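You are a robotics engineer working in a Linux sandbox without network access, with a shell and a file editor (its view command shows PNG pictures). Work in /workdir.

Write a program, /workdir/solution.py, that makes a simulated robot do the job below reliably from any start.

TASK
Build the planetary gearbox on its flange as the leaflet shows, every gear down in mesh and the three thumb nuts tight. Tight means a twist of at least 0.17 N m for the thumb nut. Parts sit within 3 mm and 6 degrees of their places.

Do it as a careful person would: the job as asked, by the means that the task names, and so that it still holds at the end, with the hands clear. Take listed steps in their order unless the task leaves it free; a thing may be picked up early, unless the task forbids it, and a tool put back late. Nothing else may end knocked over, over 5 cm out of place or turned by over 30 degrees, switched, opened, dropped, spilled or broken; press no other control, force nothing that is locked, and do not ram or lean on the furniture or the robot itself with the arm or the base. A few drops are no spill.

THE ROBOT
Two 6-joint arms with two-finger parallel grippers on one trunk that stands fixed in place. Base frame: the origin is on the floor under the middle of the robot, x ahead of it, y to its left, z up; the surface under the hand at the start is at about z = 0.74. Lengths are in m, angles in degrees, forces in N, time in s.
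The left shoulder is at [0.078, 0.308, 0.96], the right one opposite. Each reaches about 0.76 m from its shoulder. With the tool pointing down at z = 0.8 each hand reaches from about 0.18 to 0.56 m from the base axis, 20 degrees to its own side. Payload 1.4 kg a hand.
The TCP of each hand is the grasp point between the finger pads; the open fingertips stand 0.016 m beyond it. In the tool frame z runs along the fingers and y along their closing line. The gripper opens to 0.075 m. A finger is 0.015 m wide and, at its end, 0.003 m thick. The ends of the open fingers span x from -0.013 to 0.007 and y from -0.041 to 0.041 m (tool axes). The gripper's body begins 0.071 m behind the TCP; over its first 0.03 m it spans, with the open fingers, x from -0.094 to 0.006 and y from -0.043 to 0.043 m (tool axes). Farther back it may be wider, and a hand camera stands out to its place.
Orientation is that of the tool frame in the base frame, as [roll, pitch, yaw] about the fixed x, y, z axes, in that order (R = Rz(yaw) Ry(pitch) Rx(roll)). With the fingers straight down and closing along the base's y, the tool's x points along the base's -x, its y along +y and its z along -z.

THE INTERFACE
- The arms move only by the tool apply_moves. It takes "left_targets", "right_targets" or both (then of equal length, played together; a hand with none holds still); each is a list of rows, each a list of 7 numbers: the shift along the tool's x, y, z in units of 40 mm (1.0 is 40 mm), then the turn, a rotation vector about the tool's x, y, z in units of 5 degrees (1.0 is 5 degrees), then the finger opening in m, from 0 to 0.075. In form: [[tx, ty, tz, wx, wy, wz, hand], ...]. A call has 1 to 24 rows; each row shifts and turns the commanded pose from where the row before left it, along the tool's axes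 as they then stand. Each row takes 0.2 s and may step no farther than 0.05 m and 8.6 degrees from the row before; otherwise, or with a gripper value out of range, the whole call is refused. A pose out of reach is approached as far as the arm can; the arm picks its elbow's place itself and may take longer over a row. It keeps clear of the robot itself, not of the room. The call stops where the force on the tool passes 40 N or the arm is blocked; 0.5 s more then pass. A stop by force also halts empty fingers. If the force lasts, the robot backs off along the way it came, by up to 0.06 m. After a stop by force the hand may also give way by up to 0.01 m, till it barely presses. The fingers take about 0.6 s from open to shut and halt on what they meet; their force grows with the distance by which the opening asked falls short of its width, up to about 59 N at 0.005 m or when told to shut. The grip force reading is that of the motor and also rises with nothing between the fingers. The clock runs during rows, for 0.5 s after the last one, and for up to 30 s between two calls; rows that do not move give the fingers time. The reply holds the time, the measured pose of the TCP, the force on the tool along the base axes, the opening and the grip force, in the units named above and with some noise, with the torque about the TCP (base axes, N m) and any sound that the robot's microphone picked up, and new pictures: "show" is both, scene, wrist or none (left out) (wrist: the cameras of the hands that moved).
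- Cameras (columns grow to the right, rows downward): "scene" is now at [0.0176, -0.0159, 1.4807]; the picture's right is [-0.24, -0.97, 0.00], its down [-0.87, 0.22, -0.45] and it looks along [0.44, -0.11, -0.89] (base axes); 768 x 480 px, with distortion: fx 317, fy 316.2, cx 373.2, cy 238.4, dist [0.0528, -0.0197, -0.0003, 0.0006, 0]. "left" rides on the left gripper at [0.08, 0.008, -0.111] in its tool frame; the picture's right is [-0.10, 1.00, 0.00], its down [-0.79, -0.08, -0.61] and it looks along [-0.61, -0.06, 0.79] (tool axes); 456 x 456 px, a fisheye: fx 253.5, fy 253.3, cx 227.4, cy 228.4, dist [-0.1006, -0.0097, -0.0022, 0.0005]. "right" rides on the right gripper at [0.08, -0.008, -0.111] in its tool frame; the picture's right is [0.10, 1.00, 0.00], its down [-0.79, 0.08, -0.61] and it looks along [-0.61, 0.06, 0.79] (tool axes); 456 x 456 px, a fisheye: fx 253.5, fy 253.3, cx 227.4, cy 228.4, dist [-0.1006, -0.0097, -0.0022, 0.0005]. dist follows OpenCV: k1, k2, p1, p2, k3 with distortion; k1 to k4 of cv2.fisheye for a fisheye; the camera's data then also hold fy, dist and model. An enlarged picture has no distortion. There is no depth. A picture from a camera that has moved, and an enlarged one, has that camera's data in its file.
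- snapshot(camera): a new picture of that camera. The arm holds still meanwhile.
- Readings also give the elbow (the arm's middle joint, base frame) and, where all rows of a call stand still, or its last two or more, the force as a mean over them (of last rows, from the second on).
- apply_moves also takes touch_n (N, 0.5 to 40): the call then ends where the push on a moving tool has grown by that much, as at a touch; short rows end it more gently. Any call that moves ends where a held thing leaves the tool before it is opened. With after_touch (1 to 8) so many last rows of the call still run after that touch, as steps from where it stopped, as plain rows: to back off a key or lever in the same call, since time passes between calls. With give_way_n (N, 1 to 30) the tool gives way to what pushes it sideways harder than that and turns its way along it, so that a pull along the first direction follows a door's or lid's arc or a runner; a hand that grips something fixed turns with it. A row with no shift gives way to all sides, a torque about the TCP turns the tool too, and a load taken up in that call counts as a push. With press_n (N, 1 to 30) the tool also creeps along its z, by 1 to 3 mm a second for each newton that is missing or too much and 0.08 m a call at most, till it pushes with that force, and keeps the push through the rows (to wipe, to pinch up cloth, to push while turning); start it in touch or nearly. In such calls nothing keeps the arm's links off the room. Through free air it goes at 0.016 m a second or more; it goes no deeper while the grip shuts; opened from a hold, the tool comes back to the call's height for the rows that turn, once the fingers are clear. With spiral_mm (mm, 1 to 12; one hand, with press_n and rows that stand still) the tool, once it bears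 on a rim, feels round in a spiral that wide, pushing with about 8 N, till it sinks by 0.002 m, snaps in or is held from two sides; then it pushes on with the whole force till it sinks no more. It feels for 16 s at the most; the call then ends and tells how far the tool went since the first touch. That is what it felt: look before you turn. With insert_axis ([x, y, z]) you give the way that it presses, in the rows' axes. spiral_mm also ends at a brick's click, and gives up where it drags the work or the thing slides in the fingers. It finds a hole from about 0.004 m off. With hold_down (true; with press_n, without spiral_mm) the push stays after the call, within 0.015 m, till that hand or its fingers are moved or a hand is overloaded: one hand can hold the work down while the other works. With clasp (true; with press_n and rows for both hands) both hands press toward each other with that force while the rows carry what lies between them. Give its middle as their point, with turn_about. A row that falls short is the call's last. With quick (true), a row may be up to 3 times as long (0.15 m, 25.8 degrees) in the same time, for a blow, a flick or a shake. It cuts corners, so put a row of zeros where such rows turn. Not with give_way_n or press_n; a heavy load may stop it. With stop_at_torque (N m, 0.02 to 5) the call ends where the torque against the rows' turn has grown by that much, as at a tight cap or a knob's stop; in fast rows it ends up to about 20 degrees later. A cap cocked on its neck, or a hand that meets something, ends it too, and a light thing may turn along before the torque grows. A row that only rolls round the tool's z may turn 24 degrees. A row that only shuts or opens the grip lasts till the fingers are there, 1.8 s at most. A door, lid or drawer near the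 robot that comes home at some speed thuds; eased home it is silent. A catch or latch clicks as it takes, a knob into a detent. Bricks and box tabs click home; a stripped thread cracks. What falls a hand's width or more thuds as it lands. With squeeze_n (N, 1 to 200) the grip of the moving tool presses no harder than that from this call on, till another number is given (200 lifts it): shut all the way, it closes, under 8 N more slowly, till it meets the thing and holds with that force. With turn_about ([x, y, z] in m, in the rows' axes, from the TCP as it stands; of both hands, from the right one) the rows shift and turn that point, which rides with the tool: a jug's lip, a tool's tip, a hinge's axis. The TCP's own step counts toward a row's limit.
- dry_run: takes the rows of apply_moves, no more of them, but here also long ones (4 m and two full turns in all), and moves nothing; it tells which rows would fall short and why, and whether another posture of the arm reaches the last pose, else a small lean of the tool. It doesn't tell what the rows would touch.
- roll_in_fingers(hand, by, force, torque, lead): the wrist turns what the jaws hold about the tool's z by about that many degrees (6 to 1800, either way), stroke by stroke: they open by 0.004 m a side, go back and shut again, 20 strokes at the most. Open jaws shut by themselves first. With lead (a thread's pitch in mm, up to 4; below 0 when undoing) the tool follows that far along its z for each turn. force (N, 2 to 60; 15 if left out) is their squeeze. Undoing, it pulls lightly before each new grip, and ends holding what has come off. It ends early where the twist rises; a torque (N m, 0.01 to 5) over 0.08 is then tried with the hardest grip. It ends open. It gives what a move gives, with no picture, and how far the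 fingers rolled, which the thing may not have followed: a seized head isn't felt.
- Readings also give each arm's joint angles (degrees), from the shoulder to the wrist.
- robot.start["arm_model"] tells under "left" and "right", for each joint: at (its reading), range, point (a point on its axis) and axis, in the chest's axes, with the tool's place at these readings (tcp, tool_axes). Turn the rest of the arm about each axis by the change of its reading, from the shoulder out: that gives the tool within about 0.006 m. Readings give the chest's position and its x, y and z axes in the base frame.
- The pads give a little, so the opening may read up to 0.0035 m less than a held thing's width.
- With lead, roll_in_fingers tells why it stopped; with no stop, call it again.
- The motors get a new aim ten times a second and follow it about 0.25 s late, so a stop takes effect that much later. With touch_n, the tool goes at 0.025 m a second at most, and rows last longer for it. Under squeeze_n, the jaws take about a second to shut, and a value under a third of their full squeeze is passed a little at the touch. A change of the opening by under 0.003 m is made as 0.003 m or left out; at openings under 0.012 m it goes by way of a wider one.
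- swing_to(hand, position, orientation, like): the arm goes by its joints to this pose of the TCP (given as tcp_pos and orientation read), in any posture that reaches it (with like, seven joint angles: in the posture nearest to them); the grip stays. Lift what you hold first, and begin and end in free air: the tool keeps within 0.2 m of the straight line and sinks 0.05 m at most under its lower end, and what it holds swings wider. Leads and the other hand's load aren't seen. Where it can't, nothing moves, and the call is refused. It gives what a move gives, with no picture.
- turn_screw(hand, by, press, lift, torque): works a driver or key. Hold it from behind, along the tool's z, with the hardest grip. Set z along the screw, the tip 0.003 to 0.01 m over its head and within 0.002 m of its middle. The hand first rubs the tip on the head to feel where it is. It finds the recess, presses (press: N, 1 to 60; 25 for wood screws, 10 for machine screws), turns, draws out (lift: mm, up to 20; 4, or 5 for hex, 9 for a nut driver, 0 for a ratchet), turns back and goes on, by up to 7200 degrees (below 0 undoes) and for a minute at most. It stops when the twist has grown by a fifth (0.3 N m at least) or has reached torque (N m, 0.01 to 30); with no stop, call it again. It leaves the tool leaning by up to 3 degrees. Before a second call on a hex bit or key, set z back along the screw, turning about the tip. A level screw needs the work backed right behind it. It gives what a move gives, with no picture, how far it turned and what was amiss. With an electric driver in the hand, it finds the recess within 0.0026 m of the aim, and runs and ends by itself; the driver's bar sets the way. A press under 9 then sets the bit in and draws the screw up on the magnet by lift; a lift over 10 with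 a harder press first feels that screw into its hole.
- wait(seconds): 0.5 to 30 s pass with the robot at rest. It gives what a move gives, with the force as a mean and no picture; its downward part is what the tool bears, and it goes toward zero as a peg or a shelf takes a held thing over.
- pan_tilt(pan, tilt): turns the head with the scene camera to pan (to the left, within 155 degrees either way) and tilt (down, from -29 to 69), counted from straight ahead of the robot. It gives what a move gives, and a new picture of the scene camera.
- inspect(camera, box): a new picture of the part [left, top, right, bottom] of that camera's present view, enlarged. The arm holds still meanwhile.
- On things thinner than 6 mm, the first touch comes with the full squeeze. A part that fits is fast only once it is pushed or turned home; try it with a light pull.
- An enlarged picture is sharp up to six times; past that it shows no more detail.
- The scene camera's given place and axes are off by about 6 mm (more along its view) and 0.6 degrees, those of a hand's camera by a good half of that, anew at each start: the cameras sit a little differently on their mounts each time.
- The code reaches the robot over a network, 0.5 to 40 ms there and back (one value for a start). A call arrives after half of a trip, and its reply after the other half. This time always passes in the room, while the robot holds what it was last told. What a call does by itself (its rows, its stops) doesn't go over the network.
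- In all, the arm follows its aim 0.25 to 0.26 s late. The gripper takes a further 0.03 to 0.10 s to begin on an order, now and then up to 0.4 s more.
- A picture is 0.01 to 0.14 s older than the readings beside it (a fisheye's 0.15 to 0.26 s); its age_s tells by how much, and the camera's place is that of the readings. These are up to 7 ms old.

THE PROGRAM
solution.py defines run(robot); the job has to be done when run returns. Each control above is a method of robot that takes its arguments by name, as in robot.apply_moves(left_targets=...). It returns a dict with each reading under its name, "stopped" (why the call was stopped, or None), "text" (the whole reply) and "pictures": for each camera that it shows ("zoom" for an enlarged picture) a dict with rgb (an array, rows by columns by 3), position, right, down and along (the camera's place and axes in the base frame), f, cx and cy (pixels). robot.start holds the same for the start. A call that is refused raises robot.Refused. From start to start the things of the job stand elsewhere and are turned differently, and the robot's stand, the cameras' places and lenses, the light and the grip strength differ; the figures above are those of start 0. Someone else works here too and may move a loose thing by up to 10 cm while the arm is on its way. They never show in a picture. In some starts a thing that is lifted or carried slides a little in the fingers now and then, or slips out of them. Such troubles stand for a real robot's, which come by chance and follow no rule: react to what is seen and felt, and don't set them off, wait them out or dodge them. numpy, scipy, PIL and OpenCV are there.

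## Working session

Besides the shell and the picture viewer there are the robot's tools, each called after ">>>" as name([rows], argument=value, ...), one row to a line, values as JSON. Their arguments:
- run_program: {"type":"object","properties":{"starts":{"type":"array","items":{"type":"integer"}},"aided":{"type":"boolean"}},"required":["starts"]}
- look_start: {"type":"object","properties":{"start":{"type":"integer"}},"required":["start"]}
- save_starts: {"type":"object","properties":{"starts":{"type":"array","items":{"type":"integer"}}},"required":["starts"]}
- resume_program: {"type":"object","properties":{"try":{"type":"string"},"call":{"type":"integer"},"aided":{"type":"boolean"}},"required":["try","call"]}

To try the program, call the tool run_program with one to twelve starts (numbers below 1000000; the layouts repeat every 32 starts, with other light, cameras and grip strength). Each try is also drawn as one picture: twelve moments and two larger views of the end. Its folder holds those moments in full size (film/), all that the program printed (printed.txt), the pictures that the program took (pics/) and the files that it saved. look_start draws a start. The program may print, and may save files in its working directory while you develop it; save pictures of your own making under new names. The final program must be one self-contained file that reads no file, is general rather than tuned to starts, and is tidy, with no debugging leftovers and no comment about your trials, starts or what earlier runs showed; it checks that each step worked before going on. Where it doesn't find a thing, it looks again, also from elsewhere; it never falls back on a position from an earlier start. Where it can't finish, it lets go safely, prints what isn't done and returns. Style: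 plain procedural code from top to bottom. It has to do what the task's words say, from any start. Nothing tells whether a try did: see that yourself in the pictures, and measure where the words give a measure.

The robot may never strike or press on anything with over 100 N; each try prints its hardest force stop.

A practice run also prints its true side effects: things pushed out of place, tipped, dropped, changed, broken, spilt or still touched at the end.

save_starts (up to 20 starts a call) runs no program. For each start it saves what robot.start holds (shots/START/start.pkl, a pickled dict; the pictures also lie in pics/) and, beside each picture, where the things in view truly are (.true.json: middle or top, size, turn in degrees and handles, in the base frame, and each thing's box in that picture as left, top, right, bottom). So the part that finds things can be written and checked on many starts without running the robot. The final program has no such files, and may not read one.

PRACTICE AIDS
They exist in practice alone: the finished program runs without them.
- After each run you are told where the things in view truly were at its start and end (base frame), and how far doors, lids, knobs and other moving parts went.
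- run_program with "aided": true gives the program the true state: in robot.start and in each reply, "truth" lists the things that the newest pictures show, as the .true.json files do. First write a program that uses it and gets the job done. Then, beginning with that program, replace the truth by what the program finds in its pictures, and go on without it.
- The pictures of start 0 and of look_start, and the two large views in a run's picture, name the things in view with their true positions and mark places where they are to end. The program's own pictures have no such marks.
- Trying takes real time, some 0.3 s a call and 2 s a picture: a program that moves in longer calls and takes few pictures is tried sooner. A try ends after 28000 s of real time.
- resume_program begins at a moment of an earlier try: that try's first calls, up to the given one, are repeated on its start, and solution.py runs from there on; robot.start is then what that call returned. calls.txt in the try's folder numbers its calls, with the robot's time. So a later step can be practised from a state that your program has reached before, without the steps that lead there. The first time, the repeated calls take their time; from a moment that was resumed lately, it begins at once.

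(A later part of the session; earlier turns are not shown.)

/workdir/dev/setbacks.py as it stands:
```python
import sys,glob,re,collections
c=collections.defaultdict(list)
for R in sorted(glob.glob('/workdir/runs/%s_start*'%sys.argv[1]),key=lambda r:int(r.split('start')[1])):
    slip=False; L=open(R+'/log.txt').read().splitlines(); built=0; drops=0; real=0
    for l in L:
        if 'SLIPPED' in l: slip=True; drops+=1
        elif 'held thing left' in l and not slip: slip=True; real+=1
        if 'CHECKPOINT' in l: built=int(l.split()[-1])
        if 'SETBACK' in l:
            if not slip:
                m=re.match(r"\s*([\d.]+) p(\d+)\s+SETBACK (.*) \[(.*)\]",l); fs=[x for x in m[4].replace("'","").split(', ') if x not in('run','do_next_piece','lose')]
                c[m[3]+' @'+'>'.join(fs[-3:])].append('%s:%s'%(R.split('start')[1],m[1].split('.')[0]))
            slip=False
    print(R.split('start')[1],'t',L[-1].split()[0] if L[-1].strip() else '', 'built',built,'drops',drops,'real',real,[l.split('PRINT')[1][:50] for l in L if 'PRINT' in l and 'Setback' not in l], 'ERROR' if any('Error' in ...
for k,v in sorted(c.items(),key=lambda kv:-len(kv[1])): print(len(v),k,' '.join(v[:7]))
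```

>>> run_program(starts=[64,65,66,67,68,69,70,71,72,73,74,75], aided=true)

```text
start 64: the program ran to its end; ended at 2616 s after 1905 calls; force stops 0; side effects: gear nut is still touched; picture: runs/026_start64/film.png
truly, at the start (base frame, m): gearbox flange middle [0.568, 0.018, 0.791], turned 42.0 degrees; bronze bush middle [0.371, 0.133, 0.749], turned 156.0 degrees; blue output carrier middle [0.392, 0.291, 0.763], turned 165.0 degrees; orange sun carrier middle [0.419, -0.301, 0.76], turned -49.0 degrees; ring gear middle [0.518, 0.217, 0.753], turned 28.0 degrees; planet gear middle [0.633, 0.167, 0.749], turned -30.0 degrees; planet gear middle [0.373, 0.395, 0.749], turned -77.0 degrees; planet gear middle [0.6, 0.414, 0.749], turned -66.0 degrees; ring gear middle [0.585, -0.223, 0.753], turned -112.0 degrees; planet gear middle [0.561, -0.12, 0.749], turned -46.0 degrees; planet gear middle [0.309, 0.054, 0.749], turned -70.0 degrees; planet gear middle [0.358, -0.211, 0.749], turned 151.0 degrees; red sun gear middle [0.533, -0.344, 0.764], turned 177.0 degrees; gearbox cover middle [0.401, -0.042, 0.753], turned -98.0 degrees; thumb nut middle [0.406, -0.138, 0.746], turned -30.0 degrees; thumb nut middle [0.355, -0.392, 0.746], turned -120.0 degrees
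truly, at the end (base frame, m): gearbox flange middle [0.376, -0.102, 0.791], turned -43.0 degrees; bronze bush middle [0.376, -0.102, 0.759], turned -116.0 degrees; blue output carrier middle [0.376, -0.102, 0.769], turned -147.0 degrees; orange sun carrier middle [0.377, -0.102, 0.798], turned -11.0 degrees; ring gear middle [0.369, -0.101, 0.799], turned 77.0 degrees; planet gear middle [0.354, -0.11, 0.811], turned -51.0 degrees; planet gear middle [0.381, -0.079, 0.811], turned 75.0 degrees; planet gear middle [0.395, -0.118, 0.811], turned -109.0 degrees; ring gear middle [0.378, -0.109, 0.773], turned -163.0 degrees; planet gear middle [0.352, -0.104, 0.785], turned -104.0 degrees; planet gear middle [0.387, -0.081, 0.785], turned -100.0 degrees; planet gear middle [0.389, -0.122, 0.785], turned -138.0 degrees; red sun gear middle [0.376, -0.103, 0.826], turned -154.0 degrees; gearbox cover middle [0.381, -0.098, 0.825], turned -43.0 degrees; thumb nut middle [0.329, -0.092, 0.854], turned 64.0 degrees; thumb nut middle [0.343, -0.085, 0.839], turned -88.0 degrees

start 65: the program ran to its end; ended at 460 s after 381 calls; force stops 0; side effects: none; picture: runs/026_start65/film.png
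truly, at the start (base frame, m): gearbox flange middle [0.609, 0.05, 0.791], turned -90.0 degrees; bronze bush middle [0.452, 0.333, 0.749], turned 10.0 degrees; blue output carrier middle [0.656, 0.17, 0.763], turned 6.0 degrees; orange sun carrier middle [0.54, -0.307, 0.76], turned -87.0 degrees; ring gear middle [0.44, 0.439, 0.753], turned 94.0 degrees; planet gear middle [0.621, 0.266, 0.749], turned 3.0 degrees; planet gear middle [0.567, 0.386, 0.749], turned -123.0 degrees; planet gear middle [0.525, 0.257, 0.749], turned -117.0 degrees; ring gear middle [0.642, -0.114, 0.753], turned -25.0 degrees; planet gear middle [0.654, -0.221, 0.749], turned 17.0 degrees; planet gear middle [0.533, -0.149, 0.749], turned 143.0 degrees; planet gear middle [0.451, -0.259, 0.749], turned -47.0 degrees; red sun gear middle [0.48, -0.095, 0.764], turned -118.0 degrees; gearbox cover middle [0.415, 0.122, 0.753], turned -28.0 degrees; thumb nut middle [0.506, -0.389, 0.746], turned -47.0 degrees; thumb nut middle [0.552, -0.24, 0.746], turned 7.0 degrees
truly, at the end (base frame, m): gearbox flange middle [0.429, -0.166, 0.791], turned -94.0 degrees; bronze bush middle [0.407, 0.365, 0.749], turned 90.0 degrees; blue output carrier middle [0.656, 0.17, 0.763], turned 6.0 degrees; orange sun carrier middle [0.54, -0.307, 0.76], turned -87.0 degrees; ring gear middle [0.44, 0.439, 0.753], turned 94.0 degrees; planet gear middle [0.621, 0.266, 0.749], turned 3.0 degrees; planet gear middle [0.567, 0.386, 0.749], turned -123.0 degrees; planet gear middle [0.525, 0.257, 0.749], turned -117.0 degrees; ring gear middle [0.445, -0.47, 0.753], turned -54.0 degrees; planet gear middle [0.654, -0.221, 0.749], turned 17.0 degrees; planet gear middle [0.396, -0.291, 0.749], turned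 114.0 degrees; planet gear middle [0.451, -0.259, 0.749], turned -47.0 degrees; red sun gear middle [0.381, -0.026, 0.764], turned -117.0 degrees; gearbox cover middle [0.415, 0.122, 0.753], turned -28.0 degrees; thumb nut middle [0.506, -0.389, 0.746], turned -47.0 degrees; thumb nut middle [0.552, -0.24, 0.746], turned 7.0 degrees

start 66: the program ran to its end; ended at 1523 s after 1142 calls; force stops 0; side effects: none; picture: runs/026_start66/film.png
truly, at the start (base frame, m): gearbox flange middle [0.507, 0.029, 0.791], turned -85.0 degrees; bronze bush middle [0.401, 0.35, 0.749], turned 41.0 degrees; blue output carrier middle [0.33, 0.176, 0.761], turned 154.0 degrees; orange sun carrier middle [0.435, -0.159, 0.76], turned -179.0 degrees; ring gear middle [0.528, 0.18, 0.753], turned -152.0 degrees; planet gear middle [0.544, 0.413, 0.749], turned 21.0 degrees; planet gear middle [0.528, 0.296, 0.749], turned -2.0 degrees; planet gear middle [0.435, 0.45, 0.749], turned -122.0 degrees; ring gear middle [0.545, -0.134, 0.753], turned 18.0 degrees; planet gear middle [0.648, -0.202, 0.749], turned -134.0 degrees; planet gear middle [0.297, -0.165, 0.749], turned 50.0 degrees; planet gear middle [0.35, -0.03, 0.749], turned -60.0 degrees; red sun gear middle [0.42, -0.085, 0.764], turned 160.0 degrees; gearbox cover middle [0.316, 0.07, 0.753], turned -82.0 degrees; thumb nut middle [0.464, -0.35, 0.746], turned 91.0 degrees; thumb nut middle [0.485, -0.3, 0.746], turned 100.0 degrees
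truly, at the end (base frame, m): gearbox flange middle [0.364, 0.074, 0.791], turned -7.0 degrees; bronze bush middle [0.363, 0.074, 0.759], turned -118.0 degrees; blue output carrier middle [0.364, 0.074, 0.769], turned 142.0 degrees; orange sun carrier middle [0.364, 0.073, 0.798], turned -103.0 degrees; ring gear middle [0.358, 0.071, 0.773], turned 112.0 degrees; planet gear middle [0.388, 0.068, 0.811], turned -54.0 degrees; planet gear middle [0.355, 0.097, 0.785], turned -96.0 degrees; planet gear middle [0.388, 0.07, 0.785], turned 115.0 degrees; ring gear middle [0.365, 0.081, 0.799], turned -7.0 degrees; planet gear middle [0.347, 0.056, 0.811], turned -87.0 degrees; planet gear middle [0.357, 0.097, 0.811], turned 62.0 degrees; planet gear middle [0.349, 0.055, 0.785], turned -38.0 degrees; red sun gear middle [0.363, 0.074, 0.826], turned -179.0 degrees; gearbox cover middle [0.369, 0.071, 0.825], turned -127.0 degrees; thumb nut middle [0.37, 0.123, 0.838], turned 172.0 degrees; thumb nut middle [0.403, 0.044, 0.838], turned 153.0 degrees

start 67: the program ran to its end; ended at 1286 s after 887 calls; force stops 0; side effects: none; picture: runs/026_start67/film.png
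truly, at the start (base frame, m): gearbox flange middle [0.465, 0.041, 0.791], turned 86.0 degrees; bronze bush middle [0.551, 0.349, 0.749], turned -115.0 degrees; blue output carrier middle [0.399, 0.176, 0.763], turned 135.0 degrees; orange sun carrier middle [0.389, -0.371, 0.76], turned -57.0 degrees; ring gear middle [0.558, 0.239, 0.753], turned -72.0 degrees; planet gear middle [0.323, 0.32, 0.749], turned 19.0 degrees; planet gear middle [0.451, 0.491, 0.749], turned -170.0 degrees; planet gear middle [0.3, 0.37, 0.749], turned 83.0 degrees; ring gear middle [0.464, -0.143, 0.753], turned 96.0 degrees; planet gear middle [0.422, -0.24, 0.749], turned -58.0 degrees; planet gear middle [0.368, -0.11, 0.749], turned -172.0 degrees; planet gear middle [0.565, -0.227, 0.749], turned 113.0 degrees; red sun gear middle [0.289, 0.189, 0.764], turned 1.0 degrees; gearbox cover middle [0.309, 0.058, 0.753], turned -74.0 degrees; thumb nut middle [0.622, -0.045, 0.746], turned 171.0 degrees; thumb nut middle [0.299, -0.135, 0.746], turned -57.0 degrees
truly, at the end (base frame, m): gearbox flange middle [0.354, 0.059, 0.791], turned 84.0 degrees; bronze bush middle [0.354, 0.059, 0.759], turned 100.0 degrees; blue output carrier middle [0.354, 0.059, 0.769], turned 106.0 degrees; orange sun carrier middle [0.354, 0.058, 0.798], turned 83.0 degrees; ring gear middle [0.357, 0.053, 0.773], turned -156.0 degrees; planet gear middle [0.331, 0.052, 0.785], turned 9.0 degrees; planet gear middle [0.359, 0.083, 0.785], turned -170.0 degrees; planet gear middle [0.371, 0.042, 0.785], turned -19.0 degrees; ring gear middle [0.353, 0.011, 0.785], turned 122.0 degrees; planet gear middle [0.422, -0.24, 0.749], turned -58.0 degrees; planet gear middle [0.368, -0.11, 0.749], turned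 -172.0 degrees; planet gear middle [0.565, -0.227, 0.749], turned 113.0 degrees; red sun gear middle [0.289, 0.189, 0.764], turned 1.0 degrees; gearbox cover middle [0.431, 0.35, 0.753], turned -14.0 degrees; thumb nut middle [0.622, -0.045, 0.746], turned 171.0 degrees; thumb nut middle [0.299, -0.135, 0.746], turned -57.0 degrees

start 68: the program ran to its end; ended at 1589 s after 1176 calls; force stops 0; side effects: none; picture: runs/026_start68/film.png
truly, at the start (base frame, m): gearbox flange middle [0.474, 0.05, 0.791], turned -90.0 degrees; bronze bush middle [0.319, 0.181, 0.749], turned 111.0 degrees; blue output carrier middle [0.405, 0.417, 0.763], turned 163.0 degrees; orange sun carrier middle [0.498, -0.269, 0.76], turned 116.0 degrees; ring gear middle [0.455, 0.199, 0.753], turned 166.0 degrees; planet gear middle [0.403, 0.308, 0.749], turned -143.0 degrees; planet gear middle [0.571, 0.293, 0.749], turned -94.0 degrees; planet gear middle [0.616, 0.111, 0.749], turned -50.0 degrees; ring gear middle [0.541, -0.099, 0.753], turned 127.0 degrees; planet gear middle [0.368, -0.327, 0.749], turned 131.0 degrees; planet gear middle [0.34, -0.086, 0.749], turned -141.0 degrees; planet gear middle [0.391, -0.167, 0.749], turned 152.0 degrees; red sun gear middle [0.353, -0.268, 0.764], turned -170.0 degrees; gearbox cover middle [0.307, 0.025, 0.753], turned -88.0 degrees; thumb nut middle [0.535, -0.367, 0.746], turned -164.0 degrees; thumb nut middle [0.649, -0.256, 0.746], turned -118.0 degrees
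truly, at the end (base frame, m): gearbox flange middle [0.362, 0.088, 0.791], turned -38.0 degrees; bronze bush middle [0.362, 0.089, 0.759], turned 95.0 degrees; blue output carrier middle [0.361, 0.089, 0.769], turned 79.0 degrees; orange sun carrier middle [0.362, 0.089, 0.798], turned 164.0 degrees; ring gear middle [0.364, 0.083, 0.773], turned -158.0 degrees; planet gear middle [0.37, 0.066, 0.785], turned 173.0 degrees; planet gear middle [0.338, 0.093, 0.785], turned -94.0 degrees; planet gear middle [0.345, 0.106, 0.811], turned -81.0 degrees; ring gear middle [0.364, 0.083, 0.799], turned -158.0 degrees; planet gear middle [0.386, 0.094, 0.811], turned -145.0 degrees; planet gear middle [0.377, 0.107, 0.785], turned -66.0 degrees; planet gear middle [0.355, 0.066, 0.811], turned -170.0 degrees; red sun gear middle [0.362, 0.089, 0.826], turned -131.0 degrees; gearbox cover middle [0.367, 0.093, 0.825], turned -38.0 degrees; thumb nut middle [0.313, 0.095, 0.838], turned -103.0 degrees; thumb nut middle [0.392, 0.127, 0.838], turned -119.0 degrees

start 69: the program ran to its end; ended at 1694 s after 1258 calls; force stops 0; side effects: none; picture: runs/026_start69/film.png
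truly, at the start (base frame, m): gearbox flange middle [0.494, 0.093, 0.791], turned -35.0 degrees; bronze bush middle [0.292, 0.435, 0.749], turned 148.0 degrees; blue output carrier middle [0.381, 0.357, 0.761], turned 149.0 degrees; orange sun carrier middle [0.396, -0.317, 0.76], turned -72.0 degrees; ring gear middle [0.497, 0.25, 0.753], turned -91.0 degrees; planet gear middle [0.576, 0.349, 0.749], turned 95.0 degrees; planet gear middle [0.299, 0.194, 0.749], turned -163.0 degrees; planet gear middle [0.349, 0.207, 0.749], turned -18.0 degrees; ring gear middle [0.468, -0.082, 0.753], turned -33.0 degrees; planet gear middle [0.578, -0.087, 0.749], turned 170.0 degrees; planet gear middle [0.28, -0.085, 0.749], turned 23.0 degrees; planet gear middle [0.393, -0.187, 0.749], turned -161.0 degrees; red sun gear middle [0.3, -0.147, 0.764], turned 145.0 degrees; gearbox cover middle [0.322, 0.072, 0.753], turned -67.0 degrees; thumb nut middle [0.604, -0.188, 0.746], turned 4.0 degrees; thumb nut middle [0.396, -0.236, 0.746], turned -22.0 degrees
truly, at the end (base frame, m): gearbox flange middle [0.381, 0.247, 0.791], turned 59.0 degrees; bronze bush middle [0.381, 0.247, 0.759], turned 128.0 degrees; blue output carrier middle [0.381, 0.247, 0.769], turned 160.0 degrees; orange sun carrier middle [0.381, 0.248, 0.798], turned 129.0 degrees; ring gear middle [0.387, 0.25, 0.773], turned -61.0 degrees; planet gear middle [0.403, 0.239, 0.811], turned 100.0 degrees; planet gear middle [0.405, 0.251, 0.785], turned -111.0 degrees; planet gear middle [0.366, 0.266, 0.785], turned -22.0 degrees; ring gear middle [0.386, 0.251, 0.799], turned -61.0 degrees; planet gear middle [0.362, 0.233, 0.811], turned -110.0 degrees; planet gear middle [0.373, 0.225, 0.785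], turned 71.0 degrees; planet gear middle [0.377, 0.271, 0.811], turned -51.0 degrees; red sun gear middle [0.38, 0.247, 0.826], turned -115.0 degrees; gearbox cover middle [0.386, 0.251, 0.825], turned -61.0 degrees; thumb nut middle [0.448, 0.205, 0.746], turned -135.0 degrees; thumb nut middle [0.38, 0.198, 0.838], turned 79.0 degrees

start 70: the program ran to its end; ended at 656 s after 487 calls; force stops 0; side effects: none; picture: runs/026_start70/film.png
truly, at the start (base frame, m): gearbox flange middle [0.504, 0.058, 0.791], turned -70.0 degrees; bronze bush middle [0.39, 0.184, 0.749], turned -66.0 degrees; blue output carrier middle [0.553, 0.419, 0.763], turned 128.0 degrees; orange sun carrier middle [0.305, -0.325, 0.76], turned -93.0 degrees; ring gear middle [0.505, 0.229, 0.753], turned -84.0 degrees; planet gear middle [0.288, 0.215, 0.749], turned 155.0 degrees; planet gear middle [0.284, 0.157, 0.749], turned 102.0 degrees; planet gear middle [0.408, 0.452, 0.749], turned -2.0 degrees; ring gear middle [0.501, -0.128, 0.753], turned -90.0 degrees; planet gear middle [0.418, -0.134, 0.749], turned -99.0 degrees; planet gear middle [0.561, -0.324, 0.749], turned -167.0 degrees; red sun gear middle [0.343, -0.124, 0.764], turned 124.0 degrees; gearbox cover middle [0.33, 0.061, 0.753], turned -93.0 degrees; thumb nut middle [0.394, -0.067, 0.746], turned -86.0 degrees; thumb nut middle [0.326, -0.058, 0.746], turned -14.0 degrees; thumb nut middle [0.428, -0.326, 0.746], turned 81.0 degrees
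truly, at the end (base frame, m): gearbox flange middle [0.503, 0.059, 0.791], turned -71.0 degrees; bronze bush middle [0.39, 0.184, 0.749], turned -66.0 degrees; blue output carrier middle [0.553, 0.419, 0.763], turned 128.0 degrees; orange sun carrier middle [0.305, -0.325, 0.76], turned -93.0 degrees; ring gear middle [0.505, 0.229, 0.753], turned -84.0 degrees; planet gear middle [0.288, 0.215, 0.749], turned 155.0 degrees; planet gear middle [0.284, 0.157, 0.749], turned 102.0 degrees; planet gear middle [0.408, 0.452, 0.749], turned -2.0 degrees; ring gear middle [0.501, -0.128, 0.753], turned -90.0 degrees; planet gear middle [0.616, -0.357, 0.749], turned 86.0 degrees; planet gear middle [0.418, -0.134, 0.749], turned -99.0 degrees; planet gear middle [0.561, -0.324, 0.749], turned -167.0 degrees; red sun gear middle [0.343, -0.124, 0.764], turned 124.0 degrees; gearbox cover middle [0.332, 0.06, 0.753], turned -96.0 degrees; thumb nut middle [0.394, -0.067, 0.746], turned -86.0 degrees; thumb nut middle [0.326, -0.058, 0.746], turned -14.0 degrees

start 71: the program ran to its end; ended at 1953 s after 1445 calls; force stops 0; side effects: none; picture: runs/026_start71/film.png
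truly, at the start (base frame, m): gearbox flange middle [0.57, -0.131, 0.791], turned -19.0 degrees; bronze bush middle [0.535, 0.257, 0.749], turned -174.0 degrees; blue output carrier middle [0.617, 0.08, 0.763], turned -159.0 degrees; orange sun carrier middle [0.341, 0.01, 0.76], turned 4.0 degrees; ring gear middle [0.508, 0.043, 0.753], turned 174.0 degrees; planet gear middle [0.482, 0.198, 0.749], turned 89.0 degrees; planet gear middle [0.343, 0.302, 0.749], turned 126.0 degrees; planet gear middle [0.516, 0.145, 0.749], turned -34.0 degrees; ring gear middle [0.482, -0.307, 0.753], turned 86.0 degrees; planet gear middle [0.373, -0.35, 0.749], turned -152.0 degrees; planet gear middle [0.5, -0.533, 0.749], turned 111.0 degrees; planet gear middle [0.478, -0.401, 0.749], turned 16.0 degrees; red sun gear middle [0.585, -0.376, 0.764], turned 100.0 degrees; gearbox cover middle [0.406, -0.12, 0.753], turned -139.0 degrees; thumb nut middle [0.466, -0.465, 0.746], turned 7.0 degrees; thumb nut middle [0.377, -0.26, 0.746], turned -132.0 degrees
truly, at the end (base frame, m): gearbox flange middle [0.373, -0.111, 0.791], turned -47.0 degrees; orange sun carrier middle [0.373, -0.111, 0.798], turned -10.0 degrees; ring gear middle [0.374, -0.117, 0.799], turned -166.0 degrees; planet gear middle [0.35, -0.12, 0.811], turned 59.0 degrees; planet gear middle [0.392, -0.127, 0.811], turned 61.0 degrees; planet gear middle [0.377, -0.088, 0.811], turned -90.0 degrees; ring gear middle [0.367, -0.109, 0.773], turned 74.0 degrees; planet gear middle [0.396, -0.101, 0.785], turned -93.0 degrees; planet gear middle [0.37, -0.135, 0.785], turned 55.0 degrees; planet gear middle [0.354, -0.096, 0.785], turned 54.0 degrees; red sun gear middle [0.373, -0.111, 0.826], turned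 130.0 degrees; gearbox cover middle [0.374, -0.117, 0.825], turned -167.0 degrees; thumb nut middle [0.384, -0.158, 0.838], turned 51.0 degrees; thumb nut middle [0.326, -0.097, 0.838], turned -97.0 degrees; thumb nut middle [0.408, -0.077, 0.838], turned 45.0 degrees

start 72: the program ran to its end; ended at 1364 s after 1020 calls; force stops 0; side effects: gear sun is still touched; picture: runs/026_start72/film.png
truly, at the start (base frame, m): gearbox flange middle [0.526, 0.085, 0.791], turned 112.0 degrees; bronze bush middle [0.426, 0.455, 0.749], turned 78.0 degrees; blue output carrier middle [0.5, 0.38, 0.763], turned -7.0 degrees; orange sun carrier middle [0.303, -0.078, 0.76], turned -93.0 degrees; ring gear middle [0.551, 0.241, 0.753], turned -105.0 degrees; planet gear middle [0.442, 0.296, 0.749], turned -151.0 degrees; planet gear middle [0.403, 0.165, 0.749], turned 6.0 degrees; planet gear middle [0.623, 0.405, 0.749], turned 87.0 degrees; ring gear middle [0.516, -0.069, 0.753], turned 102.0 degrees; planet gear middle [0.312, -0.002, 0.749], turned 26.0 degrees; planet gear middle [0.404, -0.005, 0.749], turned -149.0 degrees; planet gear middle [0.463, -0.247, 0.749], turned -57.0 degrees; red sun gear middle [0.465, -0.187, 0.764], turned 171.0 degrees; gearbox cover middle [0.3, 0.131, 0.753], turned -34.0 degrees; thumb nut middle [0.574, -0.318, 0.746], turned 115.0 degrees; thumb nut middle [0.355, -0.153, 0.746], turned 161.0 degrees
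truly, at the end (base frame, m): gearbox flange middle [0.357, 0.222, 0.791], turned 115.0 degrees; bronze bush middle [0.357, 0.222, 0.759], turned 7.0 degrees; blue output carrier middle [0.357, 0.222, 0.769], turned -1.0 degrees; orange sun carrier middle [0.355, 0.222, 0.798], turned -75.0 degrees; ring gear middle [0.362, 0.218, 0.773], turned -125.0 degrees; planet gear middle [0.357, 0.246, 0.785], turned 132.0 degrees; planet gear middle [0.377, 0.209, 0.785], turned 14.0 degrees; planet gear middle [0.339, 0.239, 0.811], turned 72.0 degrees; ring gear middle [0.351, 0.219, 0.799], turned 115.0 degrees; planet gear middle [0.379, 0.228, 0.811], turned 97.0 degrees; planet gear middle [0.335, 0.21, 0.785], turned -101.0 degrees; planet gear middle [0.349, 0.198, 0.811], turned 52.0 degrees; red sun gear middle [0.357, 0.208, 0.838], turned -64.0 degrees; gearbox cover middle [0.322, 0.518, 0.753], turned 26.0 degrees; thumb nut middle [0.574, -0.318, 0.746], turned 115.0 degrees; thumb nut middle [0.355, -0.153, 0.746], turned 161.0 degrees

start 73: the program ran to its end; ended at 1955 s after 1443 calls; force stops 0; side effects: none; picture: runs/026_start73/film.png
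truly, at the start (base frame, m): gearbox flange middle [0.612, -0.006, 0.791], turned -74.0 degrees; bronze bush middle [0.4, 0.27, 0.749], turned -41.0 degrees; blue output carrier middle [0.448, 0.197, 0.761], turned 100.0 degrees; orange sun carrier middle [0.523, -0.475, 0.76], turned 174.0 degrees; ring gear middle [0.653, 0.153, 0.753], turned -62.0 degrees; planet gear middle [0.418, 0.11, 0.749], turned -171.0 degrees; planet gear middle [0.715, 0.327, 0.749], turned -125.0 degrees; planet gear middle [0.5, 0.229, 0.749], turned 46.0 degrees; ring gear middle [0.591, -0.168, 0.753], turned -179.0 degrees; planet gear middle [0.655, -0.297, 0.749], turned -46.0 degrees; planet gear middle [0.432, -0.249, 0.749], turned 90.0 degrees; planet gear middle [0.502, -0.089, 0.749], turned -4.0 degrees; red sun gear middle [0.55, -0.349, 0.764], turned 26.0 degrees; gearbox cover middle [0.393, -0.066, 0.753], turned -35.0 degrees; thumb nut middle [0.538, -0.399, 0.746], turned 179.0 degrees; thumb nut middle [0.473, -0.183, 0.746], turned -71.0 degrees
truly, at the end (base frame, m): gearbox flange middle [0.422, -0.165, 0.791], turned -98.0 degrees; bronze bush middle [0.422, -0.165, 0.759], turned -136.0 degrees; blue output carrier middle [0.422, -0.165, 0.769], turned 47.0 degrees; orange sun carrier middle [0.421, -0.165, 0.798], turned -145.0 degrees; ring gear middle [0.429, -0.166, 0.799], turned -98.0 degrees; planet gear middle [0.417, -0.189, 0.785], turned -177.0 degrees; planet gear middle [0.398, -0.168, 0.811], turned 175.0 degrees; planet gear middle [0.432, -0.144, 0.811], turned -4.0 degrees; ring gear middle [0.429, -0.166, 0.773], turned -98.0 degrees; planet gear middle [0.435, -0.185, 0.811], turned -35.0 degrees; planet gear middle [0.445,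 -0.158, 0.785], turned 90.0 degrees; planet gear middle [0.404, -0.149, 0.785], turned 27.0 degrees; red sun gear middle [0.422, -0.165, 0.826], turned 45.0 degrees; gearbox cover middle [0.429, -0.166, 0.825], turned -98.0 degrees; thumb nut middle [0.471, -0.172, 0.838], turned -149.0 degrees; thumb nut middle [0.404, -0.12, 0.838], turned -79.0 degrees

start 74: the program ran to its end; ended at 1711 s after 1341 calls; force stops 0; side effects: none; picture: runs/026_start74/film.png
truly, at the start (base frame, m): gearbox flange middle [0.589, -0.034, 0.791], turned 34.0 degrees; bronze bush middle [0.415, 0.042, 0.749], turned 178.0 degrees; blue output carrier middle [0.374, 0.205, 0.763], turned 136.0 degrees; orange sun carrier middle [0.485, -0.216, 0.76], turned -102.0 degrees; ring gear middle [0.548, 0.133, 0.753], turned -102.0 degrees; planet gear middle [0.556, 0.261, 0.749], turned -66.0 degrees; planet gear middle [0.534, 0.355, 0.749], turned -128.0 degrees; planet gear middle [0.679, 0.243, 0.749], turned 2.0 degrees; ring gear middle [0.592, -0.271, 0.753], turned -180.0 degrees; planet gear middle [0.609, -0.553, 0.749], turned 24.0 degrees; planet gear middle [0.511, -0.503, 0.749], turned -56.0 degrees; planet gear middle [0.412, -0.22, 0.749], turned 99.0 degrees; red sun gear middle [0.448, -0.295, 0.764], turned -81.0 degrees; gearbox cover middle [0.434, -0.068, 0.753], turned -91.0 degrees; thumb nut middle [0.46, -0.342, 0.746], turned 127.0 degrees; thumb nut middle [0.686, -0.339, 0.746], turned 177.0 degrees
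truly, at the end (base frame, m): gearbox flange middle [0.427, -0.192, 0.791], turned -51.0 degrees; bronze bush middle [0.427, -0.193, 0.759], turned -104.0 degrees; blue output carrier middle [0.427, -0.192, 0.769], turned 50.0 degrees; orange sun carrier middle [0.426, -0.193, 0.798], turned -67.0 degrees; ring gear middle [0.427, -0.198, 0.799], turned -171.0 degrees; planet gear middle [0.448, -0.184, 0.811], turned -138.0 degrees; planet gear middle [0.407, -0.178, 0.811], turned 127.0 degrees; planet gear middle [0.424, -0.217, 0.811], turned -81.0 degrees; ring gear middle [0.428, -0.199, 0.773], turned -171.0 degrees; planet gear middle [0.422, -0.216, 0.785], turned 110.0 degrees; planet gear middle [0.449, -0.184, 0.785], turned 17.0 degrees; planet gear middle [0.408, -0.177, 0.785], turned 103.0 degrees; red sun gear middle [0.427, -0.193, 0.826], turned -84.0 degrees; gearbox cover middle [0.428, -0.199, 0.825], turned -171.0 degrees; thumb nut middle [0.381, -0.175, 0.838], turned 158.0 degrees; thumb nut middle [0.465, -0.162, 0.838], turned -154.0 degrees

start 75: the program ran to its end; ended at 1364 s after 1064 calls; force stops 0; side effects: none; picture: runs/026_start75/film.png
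truly, at the start (base frame, m): gearbox flange middle [0.472, -0.075, 0.791], turned -95.0 degrees; bronze bush middle [0.453, 0.196, 0.749], turned 123.0 degrees; blue output carrier middle [0.548, 0.187, 0.763], turned 110.0 degrees; orange sun carrier middle [0.452, -0.539, 0.76], turned -59.0 degrees; ring gear middle [0.513, 0.077, 0.753], turned -7.0 degrees; planet gear middle [0.285, 0.158, 0.749], turned -50.0 degrees; planet gear middle [0.576, -0.035, 0.749], turned 55.0 degrees; planet gear middle [0.42, 0.113, 0.749], turned 103.0 degrees; ring gear middle [0.452, -0.266, 0.753], turned 6.0 degrees; planet gear middle [0.578, -0.496, 0.749], turned 22.0 degrees; planet gear middle [0.356, -0.185, 0.749], turned 149.0 degrees; planet gear middle [0.359, -0.255, 0.749], turned -53.0 degrees; red sun gear middle [0.542, -0.415, 0.764], turned 127.0 degrees; gearbox cover middle [0.318, -0.039, 0.753], turned -116.0 degrees; thumb nut middle [0.308, -0.346, 0.746], turned 15.0 degrees; thumb nut middle [0.392, -0.375, 0.746], turned -126.0 degrees
truly, at the end (base frame, m): gearbox flange middle [0.356, -0.105, 0.791], turned -171.0 degrees; bronze bush middle [0.356, -0.105, 0.759], turned 175.0 degrees; blue output carrier middle [0.356, -0.105, 0.769], turned 90.0 degrees; orange sun carrier middle [0.356, -0.106, 0.798], turned 3.0 degrees; ring gear middle [0.36, -0.101, 0.799], turned -51.0 degrees; planet gear middle [0.368, -0.126, 0.785], turned -2.0 degrees; planet gear middle [0.336, -0.119, 0.811], turned 77.0 degrees; planet gear middle [0.354, -0.082, 0.811], turned 76.0 degrees; ring gear middle [0.361, -0.101, 0.773], turned -51.0 degrees; planet gear middle [0.377, -0.116, 0.811], turned 82.0 degrees; planet gear middle [0.332, -0.105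, 0.785], turned 54.0 degrees; planet gear middle [0.368, -0.084, 0.785], turned -32.0 degrees; red sun gear middle [0.355, -0.105, 0.826], turned -130.0 degrees; gearbox cover middle [0.356, -0.111, 0.825], turned -171.0 degrees; thumb nut middle [0.394, -0.074, 0.838], turned 64.0 degrees; thumb nut middle [0.404, -0.348, 0.746], turned 77.0 degrees
```

```bash
cd /workdir; ls; python3 dev/setbacks.py 026
```

```text
__pycache__
build.sh
dev
old
pics
runs
shots
solution.py
src
start0
64 t  built 13 drops 4 real 0 [' Traceback (most recent call last):'] 
65 t 417.4 built 0 drops 0 real 1 [' Not done: build in the bush, build in the blue, b'] 
66 t 1523.0 built 16 drops 6 real 0 [' The gearbox is built and its nuts are tight.'] 
67 t 1232.7 built 7 drops 6 real 0 [' Not done: build in the ring, build in the planet,'] 
68 t 1588.7 built 16 drops 5 real 0 [' The gearbox is built and its nuts are tight.'] 
69 t 1693.0 built 16 drops 8 real 0 [' The gearbox is built and its nuts are tight.'] 
70 t 656.3 built 0 drops 1 real 0 [' Not done: build in the bush, build in the blue, b'] 
71 t 1953.0 built 16 drops 10 real 0 [' The gearbox is built and its nuts are tight.'] 
72 t 1363.8 built 11 drops 2 real 0 [' Not done: build in the red, build in the cover, b'] 
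73 t 1954.8 built 16 drops 8 real 0 [' The gearbox is built and its nuts are tight.'] 
74 t 1710.6 built 16 drops 4 real 0 [' The gearbox is built and its nuts are tight.'] 
75 t 1330.9 built 14 drops 6 real 0 [' Not done: build in the nut, build in the nut, tig'] 
12 the nut is not where it was @shift_thing>look_first>find_loose 64:1858 64:1903 64:1959 70:265 70:299 70:353 70:407
10 no way was found to move the bush @build_next>shift_thing>plan 65:417 65:417 65:417 65:417 65:417 65:417 65:417
9 no way was found to move the nut @build_next>shift_thing>plan 75:1316 75:1330 75:1330 75:1330 75:1330 75:1330 75:1330
8 the arm was stopped on its way @set_aside>put_down>travel 69:1618 72:1311 72:1319 72:1324 72:1330 72:1336 72:1341
6 no way was found to move the ring @build_next>shift_thing>plan 67:1186 67:1232 67:1232 67:1232 67:1232 67:1232
4 the nut would not go in @build_next>fit_in 64:1790 64:2205 64:2389 64:2615
2 the flange is not where it was @find_again>hunt>see_work 64:843 72:407
2 the planet is not where it was @build_next>look_first>find_loose 71:724 71:1026
1 the fingers did not close on the nut @shift_thing>take>close_on 68:1403
1 the ring is not where it was @take>close_on>find_loose 69:388
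1 the nut is not where it was @take>close_on>find_loose 70:495
1 the fingers landed on something by the planet @build_next>take>close_on 71:1005
1 no way was found to move the red @build_next>shift_thing>plan 72:1161
1 the fingers landed on something by the red @shift_thing>take>close_on 72:1209
1 the arm was stopped on its way @shift_thing>put_down>travel 72:1303
```

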